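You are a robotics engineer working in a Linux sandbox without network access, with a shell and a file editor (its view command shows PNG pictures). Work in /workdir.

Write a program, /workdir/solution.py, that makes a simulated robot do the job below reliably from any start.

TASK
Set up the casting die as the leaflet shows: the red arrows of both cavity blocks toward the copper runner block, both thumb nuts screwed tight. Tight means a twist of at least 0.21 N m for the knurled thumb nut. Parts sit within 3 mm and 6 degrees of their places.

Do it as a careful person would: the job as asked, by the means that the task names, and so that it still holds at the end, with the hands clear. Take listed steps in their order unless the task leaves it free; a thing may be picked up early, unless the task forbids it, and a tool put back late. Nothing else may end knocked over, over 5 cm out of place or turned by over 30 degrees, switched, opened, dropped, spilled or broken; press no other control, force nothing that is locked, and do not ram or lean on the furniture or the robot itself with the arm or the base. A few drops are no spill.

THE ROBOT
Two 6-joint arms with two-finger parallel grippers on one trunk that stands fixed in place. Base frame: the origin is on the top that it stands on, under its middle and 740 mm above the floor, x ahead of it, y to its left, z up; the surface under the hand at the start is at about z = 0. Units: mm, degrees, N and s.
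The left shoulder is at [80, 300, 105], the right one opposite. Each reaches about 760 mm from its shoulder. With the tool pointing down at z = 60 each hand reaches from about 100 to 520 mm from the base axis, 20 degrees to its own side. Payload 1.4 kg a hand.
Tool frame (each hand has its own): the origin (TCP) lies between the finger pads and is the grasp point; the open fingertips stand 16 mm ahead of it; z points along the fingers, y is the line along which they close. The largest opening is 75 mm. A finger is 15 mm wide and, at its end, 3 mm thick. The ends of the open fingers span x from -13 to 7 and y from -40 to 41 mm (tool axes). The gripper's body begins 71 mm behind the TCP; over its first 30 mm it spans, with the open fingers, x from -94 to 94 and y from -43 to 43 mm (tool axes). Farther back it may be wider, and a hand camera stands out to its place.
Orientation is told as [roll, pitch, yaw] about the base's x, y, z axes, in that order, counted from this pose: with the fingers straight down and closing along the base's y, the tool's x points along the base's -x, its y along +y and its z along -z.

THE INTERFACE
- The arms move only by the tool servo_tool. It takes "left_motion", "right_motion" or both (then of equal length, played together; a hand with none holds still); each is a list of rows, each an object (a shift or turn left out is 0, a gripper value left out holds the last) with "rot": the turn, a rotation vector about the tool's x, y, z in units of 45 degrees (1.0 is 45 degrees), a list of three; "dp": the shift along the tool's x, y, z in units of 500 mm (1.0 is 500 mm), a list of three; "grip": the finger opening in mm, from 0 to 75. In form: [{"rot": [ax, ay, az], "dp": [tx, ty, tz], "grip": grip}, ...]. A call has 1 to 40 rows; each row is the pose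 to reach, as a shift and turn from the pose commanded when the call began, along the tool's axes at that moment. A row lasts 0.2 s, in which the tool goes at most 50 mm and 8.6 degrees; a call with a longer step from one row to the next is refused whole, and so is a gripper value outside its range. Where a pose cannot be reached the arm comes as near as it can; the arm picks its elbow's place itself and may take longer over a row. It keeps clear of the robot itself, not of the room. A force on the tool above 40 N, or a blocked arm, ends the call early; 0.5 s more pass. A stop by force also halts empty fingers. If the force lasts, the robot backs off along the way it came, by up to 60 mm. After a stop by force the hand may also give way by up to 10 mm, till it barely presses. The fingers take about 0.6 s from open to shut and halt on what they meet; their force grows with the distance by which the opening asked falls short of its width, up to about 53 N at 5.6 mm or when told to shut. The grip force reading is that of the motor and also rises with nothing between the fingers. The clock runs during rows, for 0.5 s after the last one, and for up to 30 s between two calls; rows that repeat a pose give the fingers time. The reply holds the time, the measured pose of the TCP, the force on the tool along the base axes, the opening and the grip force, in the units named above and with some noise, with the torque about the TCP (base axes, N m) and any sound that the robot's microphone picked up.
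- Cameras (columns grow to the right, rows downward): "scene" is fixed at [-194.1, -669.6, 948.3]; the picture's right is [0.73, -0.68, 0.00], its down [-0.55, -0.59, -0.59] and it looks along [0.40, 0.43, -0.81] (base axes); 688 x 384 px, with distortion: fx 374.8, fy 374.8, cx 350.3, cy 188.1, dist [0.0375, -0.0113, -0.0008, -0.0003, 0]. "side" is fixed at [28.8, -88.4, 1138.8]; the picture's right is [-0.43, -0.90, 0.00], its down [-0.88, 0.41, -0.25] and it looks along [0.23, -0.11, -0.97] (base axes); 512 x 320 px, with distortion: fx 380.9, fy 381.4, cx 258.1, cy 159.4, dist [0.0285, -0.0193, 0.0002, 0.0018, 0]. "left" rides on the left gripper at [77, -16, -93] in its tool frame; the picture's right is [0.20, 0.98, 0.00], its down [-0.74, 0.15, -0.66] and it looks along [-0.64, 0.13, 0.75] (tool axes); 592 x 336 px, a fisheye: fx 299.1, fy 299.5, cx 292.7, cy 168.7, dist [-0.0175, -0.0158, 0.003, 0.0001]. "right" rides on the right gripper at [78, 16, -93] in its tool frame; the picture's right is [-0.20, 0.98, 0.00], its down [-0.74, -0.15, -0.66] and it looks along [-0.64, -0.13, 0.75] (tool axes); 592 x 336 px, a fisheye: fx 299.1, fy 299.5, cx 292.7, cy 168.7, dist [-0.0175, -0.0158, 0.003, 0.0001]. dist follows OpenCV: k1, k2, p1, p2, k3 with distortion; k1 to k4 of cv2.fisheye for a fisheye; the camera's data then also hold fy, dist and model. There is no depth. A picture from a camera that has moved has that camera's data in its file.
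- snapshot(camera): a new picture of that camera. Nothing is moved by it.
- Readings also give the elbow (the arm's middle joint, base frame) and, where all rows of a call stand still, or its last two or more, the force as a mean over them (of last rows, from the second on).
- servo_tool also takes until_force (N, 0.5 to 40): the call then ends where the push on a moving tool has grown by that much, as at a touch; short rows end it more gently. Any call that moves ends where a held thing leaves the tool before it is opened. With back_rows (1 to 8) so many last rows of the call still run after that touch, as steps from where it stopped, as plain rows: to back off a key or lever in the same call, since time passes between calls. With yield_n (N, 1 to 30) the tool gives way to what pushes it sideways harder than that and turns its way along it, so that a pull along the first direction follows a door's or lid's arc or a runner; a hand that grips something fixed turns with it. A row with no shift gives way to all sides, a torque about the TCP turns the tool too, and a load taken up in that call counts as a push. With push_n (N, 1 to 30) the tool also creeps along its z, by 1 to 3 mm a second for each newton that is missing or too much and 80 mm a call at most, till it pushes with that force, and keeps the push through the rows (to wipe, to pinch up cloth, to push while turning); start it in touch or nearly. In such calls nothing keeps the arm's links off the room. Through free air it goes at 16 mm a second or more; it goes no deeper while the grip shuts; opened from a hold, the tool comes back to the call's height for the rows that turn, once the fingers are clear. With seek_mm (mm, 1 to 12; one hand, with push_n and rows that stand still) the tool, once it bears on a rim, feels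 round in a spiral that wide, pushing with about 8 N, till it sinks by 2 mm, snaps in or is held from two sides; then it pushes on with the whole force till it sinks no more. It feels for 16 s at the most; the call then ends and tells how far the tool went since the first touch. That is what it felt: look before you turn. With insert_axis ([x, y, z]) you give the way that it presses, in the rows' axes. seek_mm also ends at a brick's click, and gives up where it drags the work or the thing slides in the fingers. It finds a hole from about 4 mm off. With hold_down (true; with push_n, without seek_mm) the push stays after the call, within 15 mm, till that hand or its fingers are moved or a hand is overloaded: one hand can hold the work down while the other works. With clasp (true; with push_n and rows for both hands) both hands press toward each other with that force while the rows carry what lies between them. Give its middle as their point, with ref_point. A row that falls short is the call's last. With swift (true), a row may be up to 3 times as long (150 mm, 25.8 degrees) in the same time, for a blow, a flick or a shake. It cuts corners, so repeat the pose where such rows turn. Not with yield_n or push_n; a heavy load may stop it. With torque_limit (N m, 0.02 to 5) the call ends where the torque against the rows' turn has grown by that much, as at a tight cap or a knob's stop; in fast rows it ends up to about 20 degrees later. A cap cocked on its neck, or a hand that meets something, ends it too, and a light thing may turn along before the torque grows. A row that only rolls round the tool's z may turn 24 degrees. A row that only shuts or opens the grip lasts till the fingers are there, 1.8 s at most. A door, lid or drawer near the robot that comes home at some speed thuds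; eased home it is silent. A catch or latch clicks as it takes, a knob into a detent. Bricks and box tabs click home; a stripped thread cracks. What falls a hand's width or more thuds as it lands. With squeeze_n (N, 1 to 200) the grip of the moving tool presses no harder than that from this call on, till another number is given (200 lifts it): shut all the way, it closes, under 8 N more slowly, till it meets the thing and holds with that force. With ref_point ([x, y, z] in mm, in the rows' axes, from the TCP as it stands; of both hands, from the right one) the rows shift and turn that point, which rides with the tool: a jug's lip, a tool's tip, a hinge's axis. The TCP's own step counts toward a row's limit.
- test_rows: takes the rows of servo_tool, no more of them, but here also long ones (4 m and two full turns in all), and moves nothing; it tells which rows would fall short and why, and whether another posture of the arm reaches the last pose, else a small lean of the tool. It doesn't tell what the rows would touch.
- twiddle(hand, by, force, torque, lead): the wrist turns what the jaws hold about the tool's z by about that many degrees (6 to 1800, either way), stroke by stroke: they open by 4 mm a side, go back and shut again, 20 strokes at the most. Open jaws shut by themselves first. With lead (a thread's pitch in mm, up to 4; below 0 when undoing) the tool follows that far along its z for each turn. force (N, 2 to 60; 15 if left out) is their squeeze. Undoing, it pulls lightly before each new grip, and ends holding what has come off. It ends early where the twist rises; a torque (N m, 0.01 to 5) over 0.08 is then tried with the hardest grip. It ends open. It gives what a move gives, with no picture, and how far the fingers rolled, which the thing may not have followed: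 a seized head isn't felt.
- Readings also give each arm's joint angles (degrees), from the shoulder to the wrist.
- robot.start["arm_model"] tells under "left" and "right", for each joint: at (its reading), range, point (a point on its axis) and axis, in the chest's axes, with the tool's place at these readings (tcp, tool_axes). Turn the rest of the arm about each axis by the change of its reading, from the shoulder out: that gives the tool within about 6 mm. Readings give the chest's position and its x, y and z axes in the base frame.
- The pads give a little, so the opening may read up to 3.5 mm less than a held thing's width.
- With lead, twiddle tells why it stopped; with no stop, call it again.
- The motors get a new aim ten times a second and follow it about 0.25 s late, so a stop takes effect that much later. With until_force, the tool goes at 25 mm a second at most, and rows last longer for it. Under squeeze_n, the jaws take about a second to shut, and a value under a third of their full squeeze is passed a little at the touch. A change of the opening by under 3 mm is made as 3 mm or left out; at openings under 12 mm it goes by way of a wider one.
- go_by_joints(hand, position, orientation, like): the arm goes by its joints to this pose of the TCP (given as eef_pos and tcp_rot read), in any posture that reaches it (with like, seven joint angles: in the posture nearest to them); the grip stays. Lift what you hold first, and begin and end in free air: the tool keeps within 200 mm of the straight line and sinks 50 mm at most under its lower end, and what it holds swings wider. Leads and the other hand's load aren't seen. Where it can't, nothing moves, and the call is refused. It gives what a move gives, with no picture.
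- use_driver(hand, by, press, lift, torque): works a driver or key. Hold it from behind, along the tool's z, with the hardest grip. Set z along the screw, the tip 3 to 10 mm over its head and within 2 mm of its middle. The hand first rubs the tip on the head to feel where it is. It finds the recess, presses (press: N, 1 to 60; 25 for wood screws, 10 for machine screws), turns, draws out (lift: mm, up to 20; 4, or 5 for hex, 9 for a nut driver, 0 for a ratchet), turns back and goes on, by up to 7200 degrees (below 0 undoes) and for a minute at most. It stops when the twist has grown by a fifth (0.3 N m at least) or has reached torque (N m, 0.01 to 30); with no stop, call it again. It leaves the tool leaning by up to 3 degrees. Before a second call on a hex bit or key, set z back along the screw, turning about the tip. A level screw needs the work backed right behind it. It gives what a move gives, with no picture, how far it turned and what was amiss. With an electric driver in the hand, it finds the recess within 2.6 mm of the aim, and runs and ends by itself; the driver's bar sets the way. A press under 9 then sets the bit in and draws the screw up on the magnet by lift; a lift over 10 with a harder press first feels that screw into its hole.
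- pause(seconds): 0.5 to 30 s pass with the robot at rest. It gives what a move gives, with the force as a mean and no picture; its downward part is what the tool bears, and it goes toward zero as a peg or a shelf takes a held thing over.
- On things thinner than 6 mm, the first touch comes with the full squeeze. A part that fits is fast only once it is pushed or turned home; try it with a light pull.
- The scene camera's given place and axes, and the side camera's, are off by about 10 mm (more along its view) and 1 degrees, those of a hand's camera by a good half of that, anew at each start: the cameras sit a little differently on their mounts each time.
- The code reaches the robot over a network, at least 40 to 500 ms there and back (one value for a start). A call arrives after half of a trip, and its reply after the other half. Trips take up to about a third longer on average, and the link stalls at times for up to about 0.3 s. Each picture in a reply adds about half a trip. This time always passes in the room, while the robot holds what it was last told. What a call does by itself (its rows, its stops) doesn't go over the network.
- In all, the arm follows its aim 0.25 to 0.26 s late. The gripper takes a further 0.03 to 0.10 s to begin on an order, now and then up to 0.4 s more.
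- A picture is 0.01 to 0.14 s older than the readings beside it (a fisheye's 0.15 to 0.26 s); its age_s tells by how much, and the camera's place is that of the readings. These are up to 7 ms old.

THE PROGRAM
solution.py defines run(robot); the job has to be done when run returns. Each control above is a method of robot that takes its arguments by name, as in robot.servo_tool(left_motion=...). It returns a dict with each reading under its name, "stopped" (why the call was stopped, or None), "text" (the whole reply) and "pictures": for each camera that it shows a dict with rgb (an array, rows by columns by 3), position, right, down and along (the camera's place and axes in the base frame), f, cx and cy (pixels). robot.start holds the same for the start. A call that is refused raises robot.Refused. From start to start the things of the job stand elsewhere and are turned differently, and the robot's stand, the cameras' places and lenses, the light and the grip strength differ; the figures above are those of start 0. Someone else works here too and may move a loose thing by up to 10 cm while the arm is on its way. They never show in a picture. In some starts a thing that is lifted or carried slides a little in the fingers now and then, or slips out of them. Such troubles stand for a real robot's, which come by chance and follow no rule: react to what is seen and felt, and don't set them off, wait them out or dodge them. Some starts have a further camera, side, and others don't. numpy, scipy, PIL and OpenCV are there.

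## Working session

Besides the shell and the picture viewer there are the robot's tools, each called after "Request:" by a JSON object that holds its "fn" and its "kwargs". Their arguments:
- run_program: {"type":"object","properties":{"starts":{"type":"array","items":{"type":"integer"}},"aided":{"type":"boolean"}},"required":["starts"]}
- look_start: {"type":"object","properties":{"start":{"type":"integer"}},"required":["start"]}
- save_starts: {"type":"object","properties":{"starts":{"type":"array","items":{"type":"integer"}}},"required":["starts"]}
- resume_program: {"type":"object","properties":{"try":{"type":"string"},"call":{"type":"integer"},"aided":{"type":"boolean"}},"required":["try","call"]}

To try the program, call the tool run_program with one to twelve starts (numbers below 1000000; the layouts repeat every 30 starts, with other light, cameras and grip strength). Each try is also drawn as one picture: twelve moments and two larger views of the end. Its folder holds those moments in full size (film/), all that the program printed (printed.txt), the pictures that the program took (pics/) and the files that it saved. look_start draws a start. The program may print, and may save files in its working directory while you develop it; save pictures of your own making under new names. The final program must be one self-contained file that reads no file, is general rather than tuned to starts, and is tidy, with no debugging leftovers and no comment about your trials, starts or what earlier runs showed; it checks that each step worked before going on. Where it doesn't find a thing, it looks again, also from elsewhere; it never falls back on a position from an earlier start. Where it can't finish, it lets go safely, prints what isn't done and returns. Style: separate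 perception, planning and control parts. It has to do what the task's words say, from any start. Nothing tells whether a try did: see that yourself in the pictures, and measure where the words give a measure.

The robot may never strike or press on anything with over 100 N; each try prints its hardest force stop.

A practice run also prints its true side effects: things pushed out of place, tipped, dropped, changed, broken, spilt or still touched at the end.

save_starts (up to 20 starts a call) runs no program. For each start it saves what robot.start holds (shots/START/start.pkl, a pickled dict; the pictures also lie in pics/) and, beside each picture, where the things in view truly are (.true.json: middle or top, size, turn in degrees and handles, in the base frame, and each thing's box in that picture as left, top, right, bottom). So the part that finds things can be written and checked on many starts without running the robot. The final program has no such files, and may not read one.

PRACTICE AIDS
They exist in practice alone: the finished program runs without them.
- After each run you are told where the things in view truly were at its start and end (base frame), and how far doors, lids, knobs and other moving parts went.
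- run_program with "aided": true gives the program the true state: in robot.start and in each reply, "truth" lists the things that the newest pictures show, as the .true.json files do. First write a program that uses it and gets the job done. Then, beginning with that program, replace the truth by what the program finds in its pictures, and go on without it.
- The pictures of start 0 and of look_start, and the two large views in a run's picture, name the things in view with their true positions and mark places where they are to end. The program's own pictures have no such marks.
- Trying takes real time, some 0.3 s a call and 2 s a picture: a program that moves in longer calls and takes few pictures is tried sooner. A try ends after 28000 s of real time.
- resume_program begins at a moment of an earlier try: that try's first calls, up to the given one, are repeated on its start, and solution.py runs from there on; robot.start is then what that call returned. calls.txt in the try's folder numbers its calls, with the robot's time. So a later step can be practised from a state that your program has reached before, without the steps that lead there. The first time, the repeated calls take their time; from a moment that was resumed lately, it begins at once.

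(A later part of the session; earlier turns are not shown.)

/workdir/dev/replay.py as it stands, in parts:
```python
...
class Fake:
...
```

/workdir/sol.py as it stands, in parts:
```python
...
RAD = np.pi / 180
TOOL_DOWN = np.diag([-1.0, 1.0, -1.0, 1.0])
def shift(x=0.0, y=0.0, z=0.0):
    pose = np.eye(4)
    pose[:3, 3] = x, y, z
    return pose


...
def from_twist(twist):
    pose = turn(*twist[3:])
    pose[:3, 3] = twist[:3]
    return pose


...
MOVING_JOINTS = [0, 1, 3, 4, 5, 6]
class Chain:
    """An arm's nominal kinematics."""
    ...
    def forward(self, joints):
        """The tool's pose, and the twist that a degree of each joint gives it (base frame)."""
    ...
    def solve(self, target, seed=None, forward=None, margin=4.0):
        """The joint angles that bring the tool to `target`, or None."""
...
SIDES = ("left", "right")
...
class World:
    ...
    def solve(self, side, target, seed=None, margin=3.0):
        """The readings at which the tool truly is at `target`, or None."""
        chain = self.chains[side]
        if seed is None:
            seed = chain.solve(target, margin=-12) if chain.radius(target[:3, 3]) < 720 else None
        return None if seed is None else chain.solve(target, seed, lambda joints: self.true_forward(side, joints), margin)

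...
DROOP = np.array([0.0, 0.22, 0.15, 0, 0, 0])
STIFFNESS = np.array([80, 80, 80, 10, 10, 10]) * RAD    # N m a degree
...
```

```bash
cd /workdir && export OMP_NUM_THREADS=1; cat > t75.py <<'EOF'
from dev.replay import *
np.set_printoptions(precision=1,suppress=True,linewidth=220)
run,side,a,b=sys.argv[1:5];r=Fake(run);G['_R'][0]=r
ch=Chain(r.start,side)
cmd=None
for i,(n,k,o) in enumerate(r.log[:int(b)]):
    if isinstance(o,str): continue
    if n=='go_by_joints' and k['hand']==side:
        cmd=shift(*k['position']);cmd[:3,:3]=Rotation.from_euler('xyz',k['orientation'],degrees=True).as_matrix();cmd=cmd@TOOL_DOWN
    if n=='servo_tool' and side+'_motion' in k:
        row=k[side+'_motion'][-1];cmd=cmd@from_twist(np.r_[np.array(row['dp'])*500,np.array(row['rot'])*45])
        j=np.array(o[side+'_joint angles'])[MOVING_JOINTS];c=ch.solve(cmd,j,margin=-20)
        if i+1>=int(a): print(i+1,len(k[side+'_motion']),'joints',j,'joints-cmd',j-c if c is not None else None,'F',o[side+'_contact_force'],o['stopped'],'SHORT'*('out of reach' in o['text']))
EOF
python3 t75.py 045_start100 left 150 370
```

```text
190 12 joints [ -6.    8.4 115.5  67.7  73.3  56.9] joints-cmd [-0.3 -1.  -0.2  0.3  0.8 -0.6] F [-0.2, 0.6, 1.3] None 
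193 21 joints [ -6.    9.1 115.6  66.8  73.3  56.9] joints-cmd [0.  0.1 0.1 0.  0.2 0.1] F [0.1, 0.4, 1.1] None 
196 29 joints [ -6.   11.7 119.2  60.7  73.2  56.8] joints-cmd [ 0.2  0.2 -0.1  0.   0.   0.1] F [-0.5, 0.1, -0.4] None 
198 2 joints [ -6.1  11.7 119.2  60.7  73.2  56.8] joints-cmd [ 0.1  0.2 -0.1  0.   0.   0.1] F [-2.1, 0.6, 0.4] None 
200 17 joints [ -6.1   9.1 114.8  68.   73.2  56.8] joints-cmd [ 0.1  1.2  0.7 -2.1  2.5  0. ] F [-1.1, -1.0, -5.5] None 
204 40 joints [ 67.8  31.1  70.1  75.7  99.7 -60.8] joints-cmd [-0.2  0.2  1.4 -0.8 -3.   1.2] F [-2.6, 6.5, -7.3] None 
205 15 joints [ 86.7  43.5  56.5  76.6 108.5 -91.1] joints-cmd [ 0.   0.7  1.7  0.2 -3.8  0.5] F [0.0, 6.6, -8.0] None 
208 20 joints [ 86.7  43.4  57.2  76.4 108.7 -91.5] joints-cmd [ 0.1  1.6  1.4 -0.2 -2.8  0. ] F [-0.8, -1.5, -4.6] None 
210 9 joints [ 86.6  43.4  61.2  72.8 108.7 -91.8] joints-cmd [-0.1  1.5  1.3  0.1 -2.8 -0.3] F [-0.4, -2.0, -4.9] None 
212 39 joints [ 88.2  36.2  77.   56.8 113.1 -90.2] joints-cmd [-0.   2.6  0.6  1.1 -3.5  0.1] F [0.2, -6.9, -4.2] None 
215 34 joints [ 90.1  35.8  78.   55.9 119.8 -88.3] joints-cmd [-0.   1.3  1.2  0.6 -4.1  0.2] F [0.1, 1.4, -4.9] None 
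218 20 joints [ 90.2  35.8  78.1  55.6 120.1 -88.2] joints-cmd [ 0.1  1.6  0.8  0.8 -4.   0.2] F [-0.7, -2.8, -4.1] None 
221 9 joints [ 90.   35.9  80.2  53.2 120.2 -88.4] joints-cmd [-0.1  0.9  0.9  1.1 -3.9 -0. ] F [0.1, 2.6, -3.9] None 
223 10 joints [ 90.7  36.4  80.8  54.1 119.  -87.9] joints-cmd [-0.3  1.1  0.4  0.5 -1.5  0. ] F [0.7, 1.2, -3.2] None 
225 16 joints [ 89.2  36.2  80.8  52.9 117.4 -89.1] joints-cmd [ 0.5  1.8  1.   1.3 -2.   0.5] F [-0.7, -1.0, -4.5] None 
227 10 joints [ 89.1  36.1  80.8  54.3 117.  -88.9] joints-cmd [ 0.2  1.1 -0.1 -0.9 -0.6  0.1] F [-0.4, -0.8, -1.7] None 
229 31 joints [ 88.8  43.2  67.8  68.  115.7 -89.4] joints-cmd [ 0.3  0.1  1.4 -0.4 -1.3  0.1] F [-0.7, 1.7, -2.7] None 
231 9 joints [ 88.6  43.6  64.1  70.6 115.4 -89.8] joints-cmd [ 0.1  1.9  2.1 -0.6 -3.2  0. ] F [0.1, 4.2, -6.3] None 
233 39 joints [ 86.8  35.5  76.   58.2 110.2 -91.1] joints-cmd [ 0.1  2.5  1.1  0.9 -2.3  0.2] F [1.0, -3.7, -4.3] None 
236 20 joints [ 86.7  35.4  75.7  58.6 110.2 -91.1] joints-cmd [ 0.1  2.4  0.8  1.2 -2.2  0.2] F [0.3, -2.8, -5.0] None 
239 20 joints [ 86.7  35.3  76.1  58.2 110.  -91.2] joints-cmd [ 0.1  2.4  1.1  0.8 -2.2  0.1] F [0.0, 0.1, -6.9] None 
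242 9 joints [ 86.8  35.3  78.1  55.9 109.9 -91.2] joints-cmd [ 0.2  1.9  0.9  1.2 -2.2  0.1] F [-0.1, -2.4, -4.5] None 
244 10 joints [ 86.   35.   79.   56.4 110.2 -91.3] joints-cmd [ 0.4  1.3  0.7  0.5 -2.6  0.2] F [-1.0, -2.5, -2.9] None 
246 14 joints [ 88.1  35.   80.   53.9 113.3 -90. ] joints-cmd [-0.   1.1  0.6  1.4 -3.4  0.1] F [0.1, 0.1, -3.8] None 
248 10 joints [ 88.   35.1  80.7  55.5 113.8 -90. ] joints-cmd [ 0.3  0.6  0.2 -0.4 -2.1 -0.2] F [-0.2, 1.8, -2.7] None 
250 31 joints [ 88.3  43.   67.5  68.3 114.5 -89.6] joints-cmd [-0.1  0.1  1.  -0.3 -2.   0.1] F [0.7, 5.4, -2.9] None 
252 9 joints [ 88.5  43.3  63.8  70.8 114.7 -90. ] joints-cmd [ 0.   1.8  1.7 -0.6 -3.4 -0. ] F [-0.1, 1.5, -6.9] None 
257 31 joints [ 88.7  44.7  59.   75.9 115.8 -89.9] joints-cmd [-0.6 -2.5  5.5 -4.2 -5.6 -1. ] F [1.0, 8.4, -6.3] None 
263 20 joints [ 88.8  44.8  58.9  75.9 115.8 -89.9] joints-cmd [-0.8 -3.2  6.4 -5.  -6.2 -1.1] F [0.2, 8.1, -6.5] None 
269 20 joints [ 88.8  44.8  58.8  75.9 115.9 -89.9] joints-cmd [-0.9 -4.   7.2 -5.7 -6.8 -1.2] F [0.0, 8.3, -5.6] None 
279 13 joints [ 88.5  43.8  63.6  70.  115.2 -89.9] joints-cmd [-0.5 -0.1  4.3 -3.5 -4.7 -0.3] F [-0.8, -9.9, -3.6] None 
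284 31 joints [ 87.8  45.5  55.7  78.3 112.4 -90.8] joints-cmd [-0.3 -4.1  7.7 -5.8 -4.3 -0.2] F [-0.2, 8.0, -5.7] None 
290 20 joints [ 87.5  46.7  54.5  79.3 112.2 -90.9] joints-cmd [-0.4 -3.7  7.2 -5.4 -4.6 -0.4] F [-1.1, 3.4, -4.7] None 
296 20 joints [ 87.5  46.8  54.5  79.3 112.2 -90.9] joints-cmd [-0.4 -4.   7.7 -5.8 -4.6 -0.4] F [-0.3, 2.5, -4.4] None 
306 13 joints [ 87.9  45.   62.9  70.4 113.4 -90.6] joints-cmd [-0.8 -0.6  5.5 -4.4 -6.5 -1.1] F [-0.1, -9.0, -3.2] None 
308 39 joints [ 89.8  37.3  78.1  54.9 118.9 -88.1] joints-cmd [-0.5 -0.9  5.4 -3.5 -6.4  0.1] F [-0.6, 0.0, -6.1] None 
311 20 joints [ 90.   37.2  77.9  55.1 119.3 -87.8] joints-cmd [-0.5 -0.8  5.2 -3.5 -6.3  0.5] F [-0.6, -2.3, -5.2] None 
314 20 joints [ 90.   37.   78.2  55.2 119.6 -87.8] joints-cmd [-0.5 -0.7  5.2 -3.3 -6.2  0.4] F [0.7, -2.5, -5.5] None 
317 9 joints [ 90.   36.8  80.3  52.5 119.7 -87.9] joints-cmd [-0.5 -1.3  5.2 -3.2 -6.3  0.2] F [0.1, -1.8, -4.6] None 
319 10 joints [ 90.5  36.8  80.5  53.4 118.7 -87.5] joints-cmd [-0.9 -1.7  4.4 -3.8 -3.7  0.1] F [1.5, 2.0, -5.6] None 
321 16 joints [ 89.3  36.4  80.4  52.9 116.5 -88.5] joints-cmd [ 0.2 -1.1  4.9 -2.3 -4.8  0.8] F [-1.4, -0.8, -5.0] None 
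323 10 joints [ 89.   36.4  80.5  53.3 115.4 -88.8] joints-cmd [-0.3 -1.7  3.9 -5.5 -4.1 -0.1] F [0.8, -2.3, -3.7] None 
325 31 joints [ 88.7  43.   67.9  67.7 114.6 -89.7] joints-cmd [-0.2 -3.2  5.6 -4.4 -4.2 -0.5] F [-0.7, 4.2, -4.0] None 
327 11 joints [ 88.8  43.5  67.1  68.2 114.5 -89.7] joints-cmd [-0.2 -3.4  4.4 -2.4 -2.6 -0.3] F [-0.9, -2.0, 1.7] None 
330 9 joints [ 88.1  42.8  65.6  69.  114.4 -89.9] joints-cmd [-0.8 -1.9  7.6 -5.8 -6.  -0.4] F [0.1, -1.5, -5.3] None 
332 39 joints [ 86.4  35.   76.8  57.2 109.3 -90.7] joints-cmd [-0.7 -1.1  6.1 -3.6 -4.9  0.2] F [0.3, 1.7, -5.2] None 
335 20 joints [ 86.4  34.9  76.4  57.4 109.3 -90.7] joints-cmd [-0.7 -1.2  5.8 -3.6 -5.1  0.2] F [0.1, -2.8, -4.4] None 
338 20 joints [ 86.4  34.8  76.2  57.7 109.3 -90.7] joints-cmd [-0.7 -1.2  5.6 -3.4 -5.1  0.3] F [-0.4, -1.0, -4.9] None 
341 9 joints [ 86.4  34.9  77.9  55.6 109.3 -90.8] joints-cmd [-0.8 -1.6  5.1 -2.9 -5.2  0.1] F [0.0, 0.0, -4.5] None 
343 10 joints [ 85.8  34.9  78.9  56.3 109.6 -90.8] joints-cmd [-0.4 -1.9  5.  -3.3 -5.6  0.3] F [-0.6, -2.2, -1.4] None 
345 14 joints [ 88.1  35.1  79.7  53.8 113.2 -89.6] joints-cmd [-0.6 -2.   4.7 -2.4 -6.   0.1] F [0.2, 1.4, -4.3] None 
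347 10 joints [ 88.   35.4  80.3  55.3 113.8 -89.4] joints-cmd [-0.3 -2.3  4.2 -4.3 -4.5  0.1] F [-0.7, -0.9, -1.7] None 
349 31 joints [ 88.4  42.8  67.7  68.  114.2 -89.6] joints-cmd [-0.6 -3.2  5.5 -4.5 -4.8 -0.3] F [0.3, -0.2, -2.5] None 
351 17 joints [ 88.2  41.9  63.3  73.4 114.3 -90. ] joints-cmd [-0.6 -1.5  6.8 -5.4 -5.3 -0.3] F [0.2, -5.9, -4.3] None 
358 20 joints [ 70.6   8.7 117.1  64.8 111.9 -65.1] joints-cmd [-1.3 -1.4  3.8 -6.6 -6.8 -2.6] F [0.2, 0.5, -1.9] None 
361 18 joints [ 68.8   9.6 120.9  57.7 107.8 -67. ] joints-cmd [-0.6 -1.1  3.1 -4.6 -3.9 -1. ] F [-2.4, -1.6, 2.8] None 
363 10 joints [ 68.6  11.  119.3  59.2 107.3 -67.7] joints-cmd [-0.7 -1.8  2.9 -3.2 -2.1 -0.7] F [-1.4, 0.8, 4.4] None 
364 2 joints [ 68.6  11.1 119.3  58.3 106.7 -68. ] joints-cmd [-0.7 -1.7  2.9 -4.1 -2.7 -1. ] F [-0.7, 0.1, 2.2] None 
366 13 joints [ 67.9  10.5 114.1  64.9 105.2 -69.6] joints-cmd [-1.1 -1.   3.8 -5.4 -3.2 -1.4] F [1.0, -1.1, 0.3] None 
```

```bash
cd /workdir && export OMP_NUM_THREADS=1; cat > t76.py <<'EOF'
from dev.replay import *
np.set_printoptions(precision=2,suppress=True,linewidth=220)
def scan(run,side):
    r=Fake(run);G['_R'][0]=r
    ch=Chain(r.start,side);cmd=None;out=[]
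    for i,(n,k,o) in enumerate(r.log):
        if isinstance(o,str): continue
        if n=='go_by_joints' and k['hand']==side:
            cmd=shift(*k['position']);cmd[:3,:3]=Rotation.from_euler('xyz',k['orientation'],degrees=True).as_matrix();cmd=cmd@TOOL_DOWN
        if n=='servo_tool' and side+'_motion' in k and cmd is not None:
            if o['stopped'] or 'out of reach' in o['text']: cmd=None;continue
            row=k[side+'_motion'][-1];cmd=cmd@from_twist(np.r_[np.array(row['dp'])*500,np.array(row['rot'])*45])
            j=np.array(o[side+'_joint angles'])[MOVING_JOINTS];c=ch.solve(cmd,j,margin=-20)
            if c is None: continue
            pose,tw=ch.forward(j)
            mom=tw[:3]/RAD+np.cross(tw[3:].T,pose[:3,3]).T
            F=np.array(o[side+'_contact_force']);T=np.array(o[side+'_ft_torque'])
            d=(F@mom/1000+T@tw[3:])/STIFFNESS
            out.append((i+1,j-c,d,'joints allow' in o['text'],len(k[side+'_motion'])))
    return out
if __name__=='__main__':
  if len(sys.argv)>2:
    for n,l,d,al,m in scan(sys.argv[1],sys.argv[2]):
        if int(sys.argv[3])<=n<=int(sys.argv[4]): print(n,m,l,d,l-d,al)
  else:
    for f in sorted(glob.glob(f'runs/{sys.argv[1]}*')):
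        for side in SIDES:
            o=scan(f.split('/')[-1],side)
            if not o: continue
            R=np.array([l-d for _,l,d,_,_ in o]);big=[x[0] for x,e in zip(o,np.abs(R).max(1)) if e>1.8]
            print(f[5:],side[0],len(o),'mean',R.mean(0),'sd',R.std(0),'max',np.abs(R).max(0),len(big),big[:6])
EOF
python3 t76.py 045_start100 left 186 290; python3 t76.py 045
```

```text
190 12 [-0.35 -0.95 -0.21  0.33  0.84 -0.59] [-0.04 -0.17 -0.1   0.86  0.44 -0.41] [-0.31 -0.79 -0.1  -0.54  0.4  -0.18] True
193 21 [0.   0.1  0.07 0.02 0.23 0.11] [-0.07 -0.16 -0.15  0.35 -0.02  0.04] [ 0.07  0.26  0.22 -0.34  0.25  0.07] True
196 29 [ 0.18  0.25 -0.06  0.01  0.04  0.08] [ 0.02  0.07  0.14  0.32  0.43 -0.26] [ 0.16  0.18 -0.2  -0.31 -0.39  0.33] True
198 2 [ 0.08  0.25 -0.06  0.01  0.04  0.08] [-0.04  0.05  0.44  2.67  0.32 -0.38] [ 0.12  0.2  -0.49 -2.66 -0.28  0.46] True
200 17 [ 0.08  1.18  0.7  -2.08  2.47  0.04] [ 0.21  0.82  0.88 -1.03  2.06 -0.12] [-0.13  0.36 -0.17 -1.05  0.4   0.16] True
204 40 [-0.25  0.2   1.41 -0.85 -3.    1.18] [-0.39  1.93  2.36  8.76 -3.    2.16] [ 0.14 -1.73 -0.95 -9.6  -0.   -0.98] True
205 15 [ 0.02  0.72  1.68  0.23 -3.84  0.54] [-0.57  2.56  2.42  8.47 -4.45  1.92] [ 0.59 -1.84 -0.74 -8.24  0.61 -1.38] True
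208 20 [ 0.07  1.56  1.4  -0.23 -2.78  0.04] [ 0.4   1.45  0.65 -1.57 -3.62 -0.33] [-0.33  0.12  0.76  1.34  0.84  0.37] True
210 9 [-0.06  1.52  1.32  0.14 -2.76 -0.28] [ 0.34  1.53  0.63 -2.03 -2.97 -0.72] [-0.4  -0.01  0.69  2.18  0.21  0.43] True
212 39 [-0.05  2.55  0.65  1.11 -3.55  0.07] [ 0.54  1.19 -0.34 -7.04 -3.77 -1.65] [-0.59  1.37  0.98  8.16  0.22  1.72] True
215 34 [-0.05  1.34  1.24  0.64 -4.08  0.17] [-0.16  1.55  1.22  2.44 -3.71  0.76] [ 0.11 -0.21  0.02 -1.8  -0.37 -0.59] True
218 20 [ 0.14  1.59  0.83  0.84 -3.99  0.21] [ 0.49  1.27  0.38 -2.06 -4.46 -0.62] [-0.35  0.32  0.45  2.9   0.48  0.82] True
221 9 [-0.08  0.89  0.91  1.06 -3.87 -0.01] [-0.25  1.29  1.25  3.71 -2.78  0.84] [ 0.17 -0.4  -0.34 -2.65 -1.09 -0.86] True
223 10 [-0.26  1.07  0.41  0.54 -1.53  0.  ] [-0.31  1.04  0.86  1.99 -1.62  0.28] [ 0.05  0.03 -0.45 -1.45  0.09 -0.28] True
225 16 [ 0.47  1.8   1.01  1.25 -2.05  0.48] [ 0.29  1.42  0.77  0.16 -3.14 -0.13] [0.17 0.38 0.24 1.09 1.09 0.61] True
227 10 [ 0.24  1.09 -0.08 -0.91 -0.59  0.1 ] [ 0.16  0.53  0.22 -0.38 -1.71  0.11] [ 0.09  0.56 -0.29 -0.53  1.12 -0.01] True
229 31 [ 0.33  0.08  1.37 -0.37 -1.26  0.15] [ 0.06  0.83  0.72  1.59 -1.76  0.75] [ 0.26 -0.75  0.65 -1.96  0.49 -0.6 ] True
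231 9 [ 0.08  1.93  2.06 -0.56 -3.16  0.02] [-0.41  2.04  1.8   4.87 -4.01  1.34] [ 0.5  -0.11  0.26 -5.43  0.85 -1.31] True
233 39 [ 0.11  2.45  1.07  0.92 -2.29  0.15] [ 0.02  1.3   0.25 -3.46 -2.09 -0.9 ] [ 0.09  1.16  0.83  4.38 -0.2   1.05] True
236 20 [ 0.09  2.42  0.79  1.22 -2.15  0.15] [ 0.15  1.54  0.56 -2.17 -2.84 -0.54] [-0.06  0.88  0.23  3.39  0.69  0.69] True
239 20 [ 0.12  2.4   1.14  0.8  -2.22  0.11] [-0.02  2.13  1.39  1.24 -3.81  0.59] [ 0.14  0.27 -0.25 -0.43  1.59 -0.49] True
242 9 [ 0.2   1.92  0.9   1.16 -2.22  0.14] [ 0.22  1.4   0.53 -1.56 -2.87 -0.33] [-0.02  0.52  0.36  2.72  0.66  0.48] True
244 10 [ 0.39  1.33  0.65  0.55 -2.58  0.17] [ 0.56  0.84  0.15 -2.3  -3.2  -0.49] [-0.17  0.49  0.5   2.85  0.62  0.67] True
246 14 [-0.03  1.08  0.6   1.44 -3.42  0.13] [-0.02  1.23  0.83  1.24 -2.88  0.07] [-0.01 -0.15 -0.24  0.2  -0.55  0.05] True
248 10 [ 0.32  0.59  0.17 -0.39 -2.06 -0.17] [-0.08  0.88  0.87  2.56 -1.6   0.47] [ 0.4  -0.29 -0.69 -2.95 -0.47 -0.64] True
250 31 [-0.11  0.07  1.03 -0.26 -1.98  0.11] [-0.71  1.03  1.4   6.16 -1.15  1.54] [ 0.59 -0.96 -0.37 -6.42 -0.83 -1.43] True
252 9 [ 0.04  1.84  1.73 -0.56 -3.38 -0.02] [-0.08  2.2   1.51  2.03 -4.58  0.32] [ 0.12 -0.36  0.21 -2.58  1.2  -0.33] True
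257 31 [-0.63 -2.53  5.51 -4.21 -5.62 -0.97] [-1.06  2.06  2.35  9.71 -3.64  2.2 ] [  0.43  -4.59   3.17 -13.91  -1.98  -3.17] True
263 20 [-0.77 -3.21  6.38 -5.02 -6.24 -1.06] [-0.74  2.13  2.35  9.44 -4.49  1.9 ] [ -0.03  -5.35   4.03 -14.46  -1.75  -2.95] True
269 20 [-0.92 -4.01  7.2  -5.73 -6.75 -1.23] [-0.7   1.83  2.2   9.56 -4.    2.  ] [ -0.23  -5.85   5.   -15.29  -2.75  -3.23] True
279 13 [-0.48 -0.06  4.35 -3.5  -4.66 -0.33] [  1.09   0.94  -0.88 -11.33  -3.23  -2.19] [-1.57 -1.    5.23  7.83 -1.43  1.86] True
284 31 [-0.34 -4.12  7.69 -5.79 -4.34 -0.25] [-0.67  1.85  2.14  9.4  -2.94  2.47] [  0.34  -5.97   5.55 -15.19  -1.4   -2.72] True
290 20 [-0.42 -3.68  7.2  -5.43 -4.56 -0.43] [ 0.05  1.51  1.31  3.95 -3.05  1.03] [-0.46 -5.19  5.89 -9.38 -1.51 -1.46] True
045_start100 l 153 mean [-0.61 -0.52  3.07 -3.63 -1.99 -0.4 ] sd [2.09 2.6  2.57 4.36 2.82 1.55] max [16.31 12.07 13.11 15.29 13.84 10.15] 142 [3, 5, 7, 10, 13, 16]
045_start100 r 289 mean [ 0.05 -0.    0.11 -0.51  0.05  0.02] sd [0.19 0.58 0.33 2.76 0.72 0.44] max [ 0.62  2.96  1.31 12.81  2.36  1.83] 131 [27, 29, 31, 34, 37, 40]
045_start103 l 248 mean [ 0.12  0.03  0.05 -0.12  0.14  0.07] sd [0.2  0.61 0.39 3.07 0.69 0.47] max [ 0.78  2.27  1.88 13.19  2.23  1.89] 102 [3, 5, 7, 10, 13, 16]
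045_start103 r 71 mean [-0.04 -0.11 -0.03 -0.92  0.19 -0.  ] sd [0.24 0.74 0.55 4.05 0.89 0.47] max [ 0.92  2.47  2.47 15.71  3.09  1.48] 36 [35, 37, 39, 45, 48, 51]
045_start108 l 25 mean [ 0.08 -0.13  0.04 -1.31 -0.09  0.02] sd [0.22 0.93 0.29 4.94 0.98 0.71] max [ 0.56  2.08  0.64 10.68  2.17  1.53] 19 [3, 5, 7, 10, 13, 19]
045_start108 r 342 mean [ 0.07 -0.02  0.01 -0.14  0.09  0.04] sd [0.19 0.58 0.39 3.02 0.67 0.45] max [ 1.    2.76  1.83 14.14  2.19  2.33] 132 [25, 27, 29, 32, 35, 38]
045_start109 l 196 mean [ 0.07 -0.19 -0.31 -0.05  0.07  0.05] sd [0.2  0.7  0.5  3.14 0.7  0.45] max [0.77 2.27 2.05 9.78 2.06 1.29] 110 [3, 5, 7, 10, 13, 16]
045_start109 r 154 mean [ 0.04  0.    0.08 -0.18  0.17  0.01] sd [0.2  0.67 0.41 3.58 0.65 0.45] max [ 0.67  1.91  1.73 11.32  2.06  1.96] 86 [35, 37, 39, 42, 45, 48]
045_start112 l 264 mean [ 0.11 -0.16  0.47 -0.63  0.18 -0.26] sd [0.28 0.94 0.73 4.49 0.86 0.66] max [ 0.81  3.34  4.19 13.17  2.62  2.05] 164 [3, 5, 7, 10, 13, 16]
045_start112 r 52 mean [ 0.04 -0.26 -0.01 -1.7  -0.02  0.07] sd [0.2  0.98 0.69 5.09 0.68 0.52] max [ 0.55  2.68  2.65 13.27  1.57  1.6 ] 42 [35, 37, 39, 42, 45, 48]
045_start113 l 170 mean [ 0.17 -0.11  0.44 -0.61  0.12 -0.1 ] sd [0.3  0.77 0.58 3.45 0.7  0.59] max [ 1.78  2.15  2.2  11.84  2.32  1.76] 94 [3, 5, 7, 10, 13, 16]
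045_start113 r 43 mean [ 0.04 -0.05  0.02 -0.32  0.05  0.07] sd [0.24 0.69 0.29 3.   0.95 0.58] max [0.58 1.54 0.64 7.23 2.96 1.51] 20 [35, 37, 42, 45, 48, 51]
045_start115 l 323 mean [ 0.04 -0.1   0.08 -0.39  0.17  0.02] sd [0.26 0.68 0.38 3.14 0.74 0.55] max [ 1.16  2.59  1.3  10.17  2.31  1.99] 156 [3, 5, 7, 10, 13, 16]
045_start115 r 42 mean [ 0.03 -0.05  0.11 -0.28  0.05  0.03] sd [0.28 0.91 0.65 4.37 0.77 0.6 ] max [ 0.72  2.16  1.86 11.47  1.67  1.3 ] 29 [35, 37, 39, 42, 45, 48]
045_start118 l 288 mean [ 0.06  0.07  0.01 -0.16  0.07  0.  ] sd [0.24 0.59 0.38 2.92 0.7  0.46] max [ 1.21  2.5   1.78 11.64  2.73  2.08] 138 [3, 5, 7, 10, 13, 16]
045_start118 r 46 mean [ 0.04 -0.09 -0.02 -0.73  0.12 -0.06] sd [0.18 0.91 0.56 4.37 0.73 0.61] max [ 0.56  1.98  1.39 10.66  2.04  1.5 ] 31 [35, 37, 39, 42, 45, 48]
045_start119 l 253 mean [ 0.09  0.03  0.   -0.39  0.15 -0.01] sd [0.18 0.61 0.36 3.12 0.66 0.46] max [ 0.89  1.98  1.1  10.04  2.09  1.68] 120 [3, 5, 7, 10, 13, 16]
045_start119 r 105 mean [ 0.09 -0.06 -0.18 -0.92  0.16 -0.14] sd [0.28 0.81 0.84 4.39 0.75 0.53] max [ 1.21  2.89  4.17 12.98  2.31  2.22] 76 [35, 37, 39, 42, 45, 48]
045_start124 l 18 mean [ 0.03 -0.26 -0.07 -1.61  0.05 -0.09] sd [0.35 1.23 0.45 5.54 1.33 0.93] max [ 0.73  2.06  1.44 12.95  2.34  2.21] 18 [3, 5, 7, 10, 13, 16]
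045_start124 r 325 mean [ 0.03 -0.05  0.15 -0.38  0.11  0.04] sd [0.2  0.63 0.36 3.14 0.71 0.46] max [ 0.74  2.84  1.3  11.71  2.14  1.67] 130 [27, 29, 31, 34, 37, 40]
045_start92 l 57 mean [ 0.03 -0.06  0.04 -0.41  0.09  0.01] sd [0.3  0.75 0.41 3.62 0.89 0.52] max [ 0.83  2.16  1.67 10.17  1.96  1.13] 34 [3, 5, 7, 10, 13, 16]
045_start92 r 369 mean [ 0.41  0.69 -0.63  0.49  0.57  0.35] sd [0.66 1.05 0.69 2.51 0.86 0.69] max [2.86 3.62 2.54 8.67 3.58 2.87] 200 [27, 29, 31, 34, 37, 40]
045_start98 l 295 mean [ 0.02  0.01  0.1  -0.11  0.09 -0.04] sd [0.19 0.56 0.34 2.61 0.71 0.42] max [0.73 1.92 1.25 9.42 2.25 1.7 ] 109 [3, 5, 7, 10, 13, 16]
045_start98 r 47 mean [ 0.07 -0.03  0.1  -0.21  0.03  0.04] sd [0.24 0.87 0.47 4.13 0.8  0.58] max [ 0.65  2.03  1.27 12.42  1.79  1.49] 23 [35, 37, 39, 45, 48, 51]
```

```bash
cd /workdir && export OMP_NUM_THREADS=1; cat > t77.py <<'EOF'
from dev.replay import *
import re
np.set_printoptions(precision=1,suppress=True,linewidth=220)
for d in sorted(glob.glob(f'runs/{sys.argv[1]}*')):
    r=Fake(d.split('/')[-1]);G['_R'][0]=r
    fs=[f for f in glob.glob(r.dir+'/ck_*.pkl') if 'look' not in f];out={s:[] for s in SIDES}
    for f in sorted(fs,key=lambda f:int(re.findall(r'\d+',f)[-1])):
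        j=G['restore'](f);j=j[0] if isinstance(j,tuple) else j
        for s,h in j.hands.items(): out[s].append((re.findall(r'\d+',f)[-1],np.abs(h.arm.droop-DROOP).max()))
    print(d[5:],*[s[0]+' '+' '.join(f'{n}:{v:.1f}' for k,(n,v) in enumerate(o) if v>0.55 and (k==0 or abs(v-o[k-1][1])>0.25))+f' (max {max(v for _,v in o):.1f})' for s,o in out.items()])
EOF
python3 t77.py 045; python3 t77.py 044;  python3 t77.py 043
```

```text
045_start100 l 349:4.7 872:4.4 958:4.8 (max 5.1) r  (max 0.2)
045_start103 l  (max 0.2) r  (max 0.2)
045_start108 l  (max 0.2) r  (max 0.3)
045_start109 l 680:0.8 (max 0.9) r  (max 0.3)
045_start112 l 625:0.8 977:0.6 (max 0.9) r  (max 0.3)
045_start113 l 625:0.6 1652:0.9 (max 0.9) r 1366:1.4 (max 1.4)
045_start115 l  (max 0.5) r  (max 0.2)
045_start118 l  (max 0.2) r  (max 0.1)
045_start119 l  (max 0.2) r  (max 0.4)
045_start124 l  (max 0.0) r  (max 0.4)
045_start92 l  (max 0.1) r 900:0.6 1036:1.0 1104:1.4 (max 1.5)
045_start98 l  (max 0.3) r  (max 0.2)
043_start60 l  (max 0.1) r  (max 0.2)
043_start62 l  (max 0.2) r  (max 0.6)
043_start63 l  (max 0.2) r  (max 0.3)
043_start66 l  (max 0.4) r  (max 0.3)
043_start70 l  (max 0.4) r  (max 0.0)
043_start72 l  (max 0.2) r  (max 0.3)
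043_start74 l  (max 0.1) r  (max 0.4)
043_start75 l  (max 0.4) r  (max 0.3)
043_start80 l  (max 0.5) r  (max 0.1)
043_start83 l 517:1.0 (max 1.0) r 751:0.6 (max 0.9)
043_start87 l  (max 0.2) r  (max 0.4)
043_start94 l  (max 0.0) r  (max 0.3)Traceback (most recent call last):
  File "/workdir/t77.py", line 10, in <module>
    print(d[5:],*[s[0]+' '+' '.join(f'{n}:{v:.1f}' for k,(n,v) in enumerate(o) if v>0.55 and (k==0 or abs(v-o[k-1][1])>0.25))+f' (max {max(v for _,v in o):.1f})' for s,o in out.items()])
                                                                                                                                       ~~~^^^^^^^^^^^^^^^^
ValueError: max() iterable argument is empty
```

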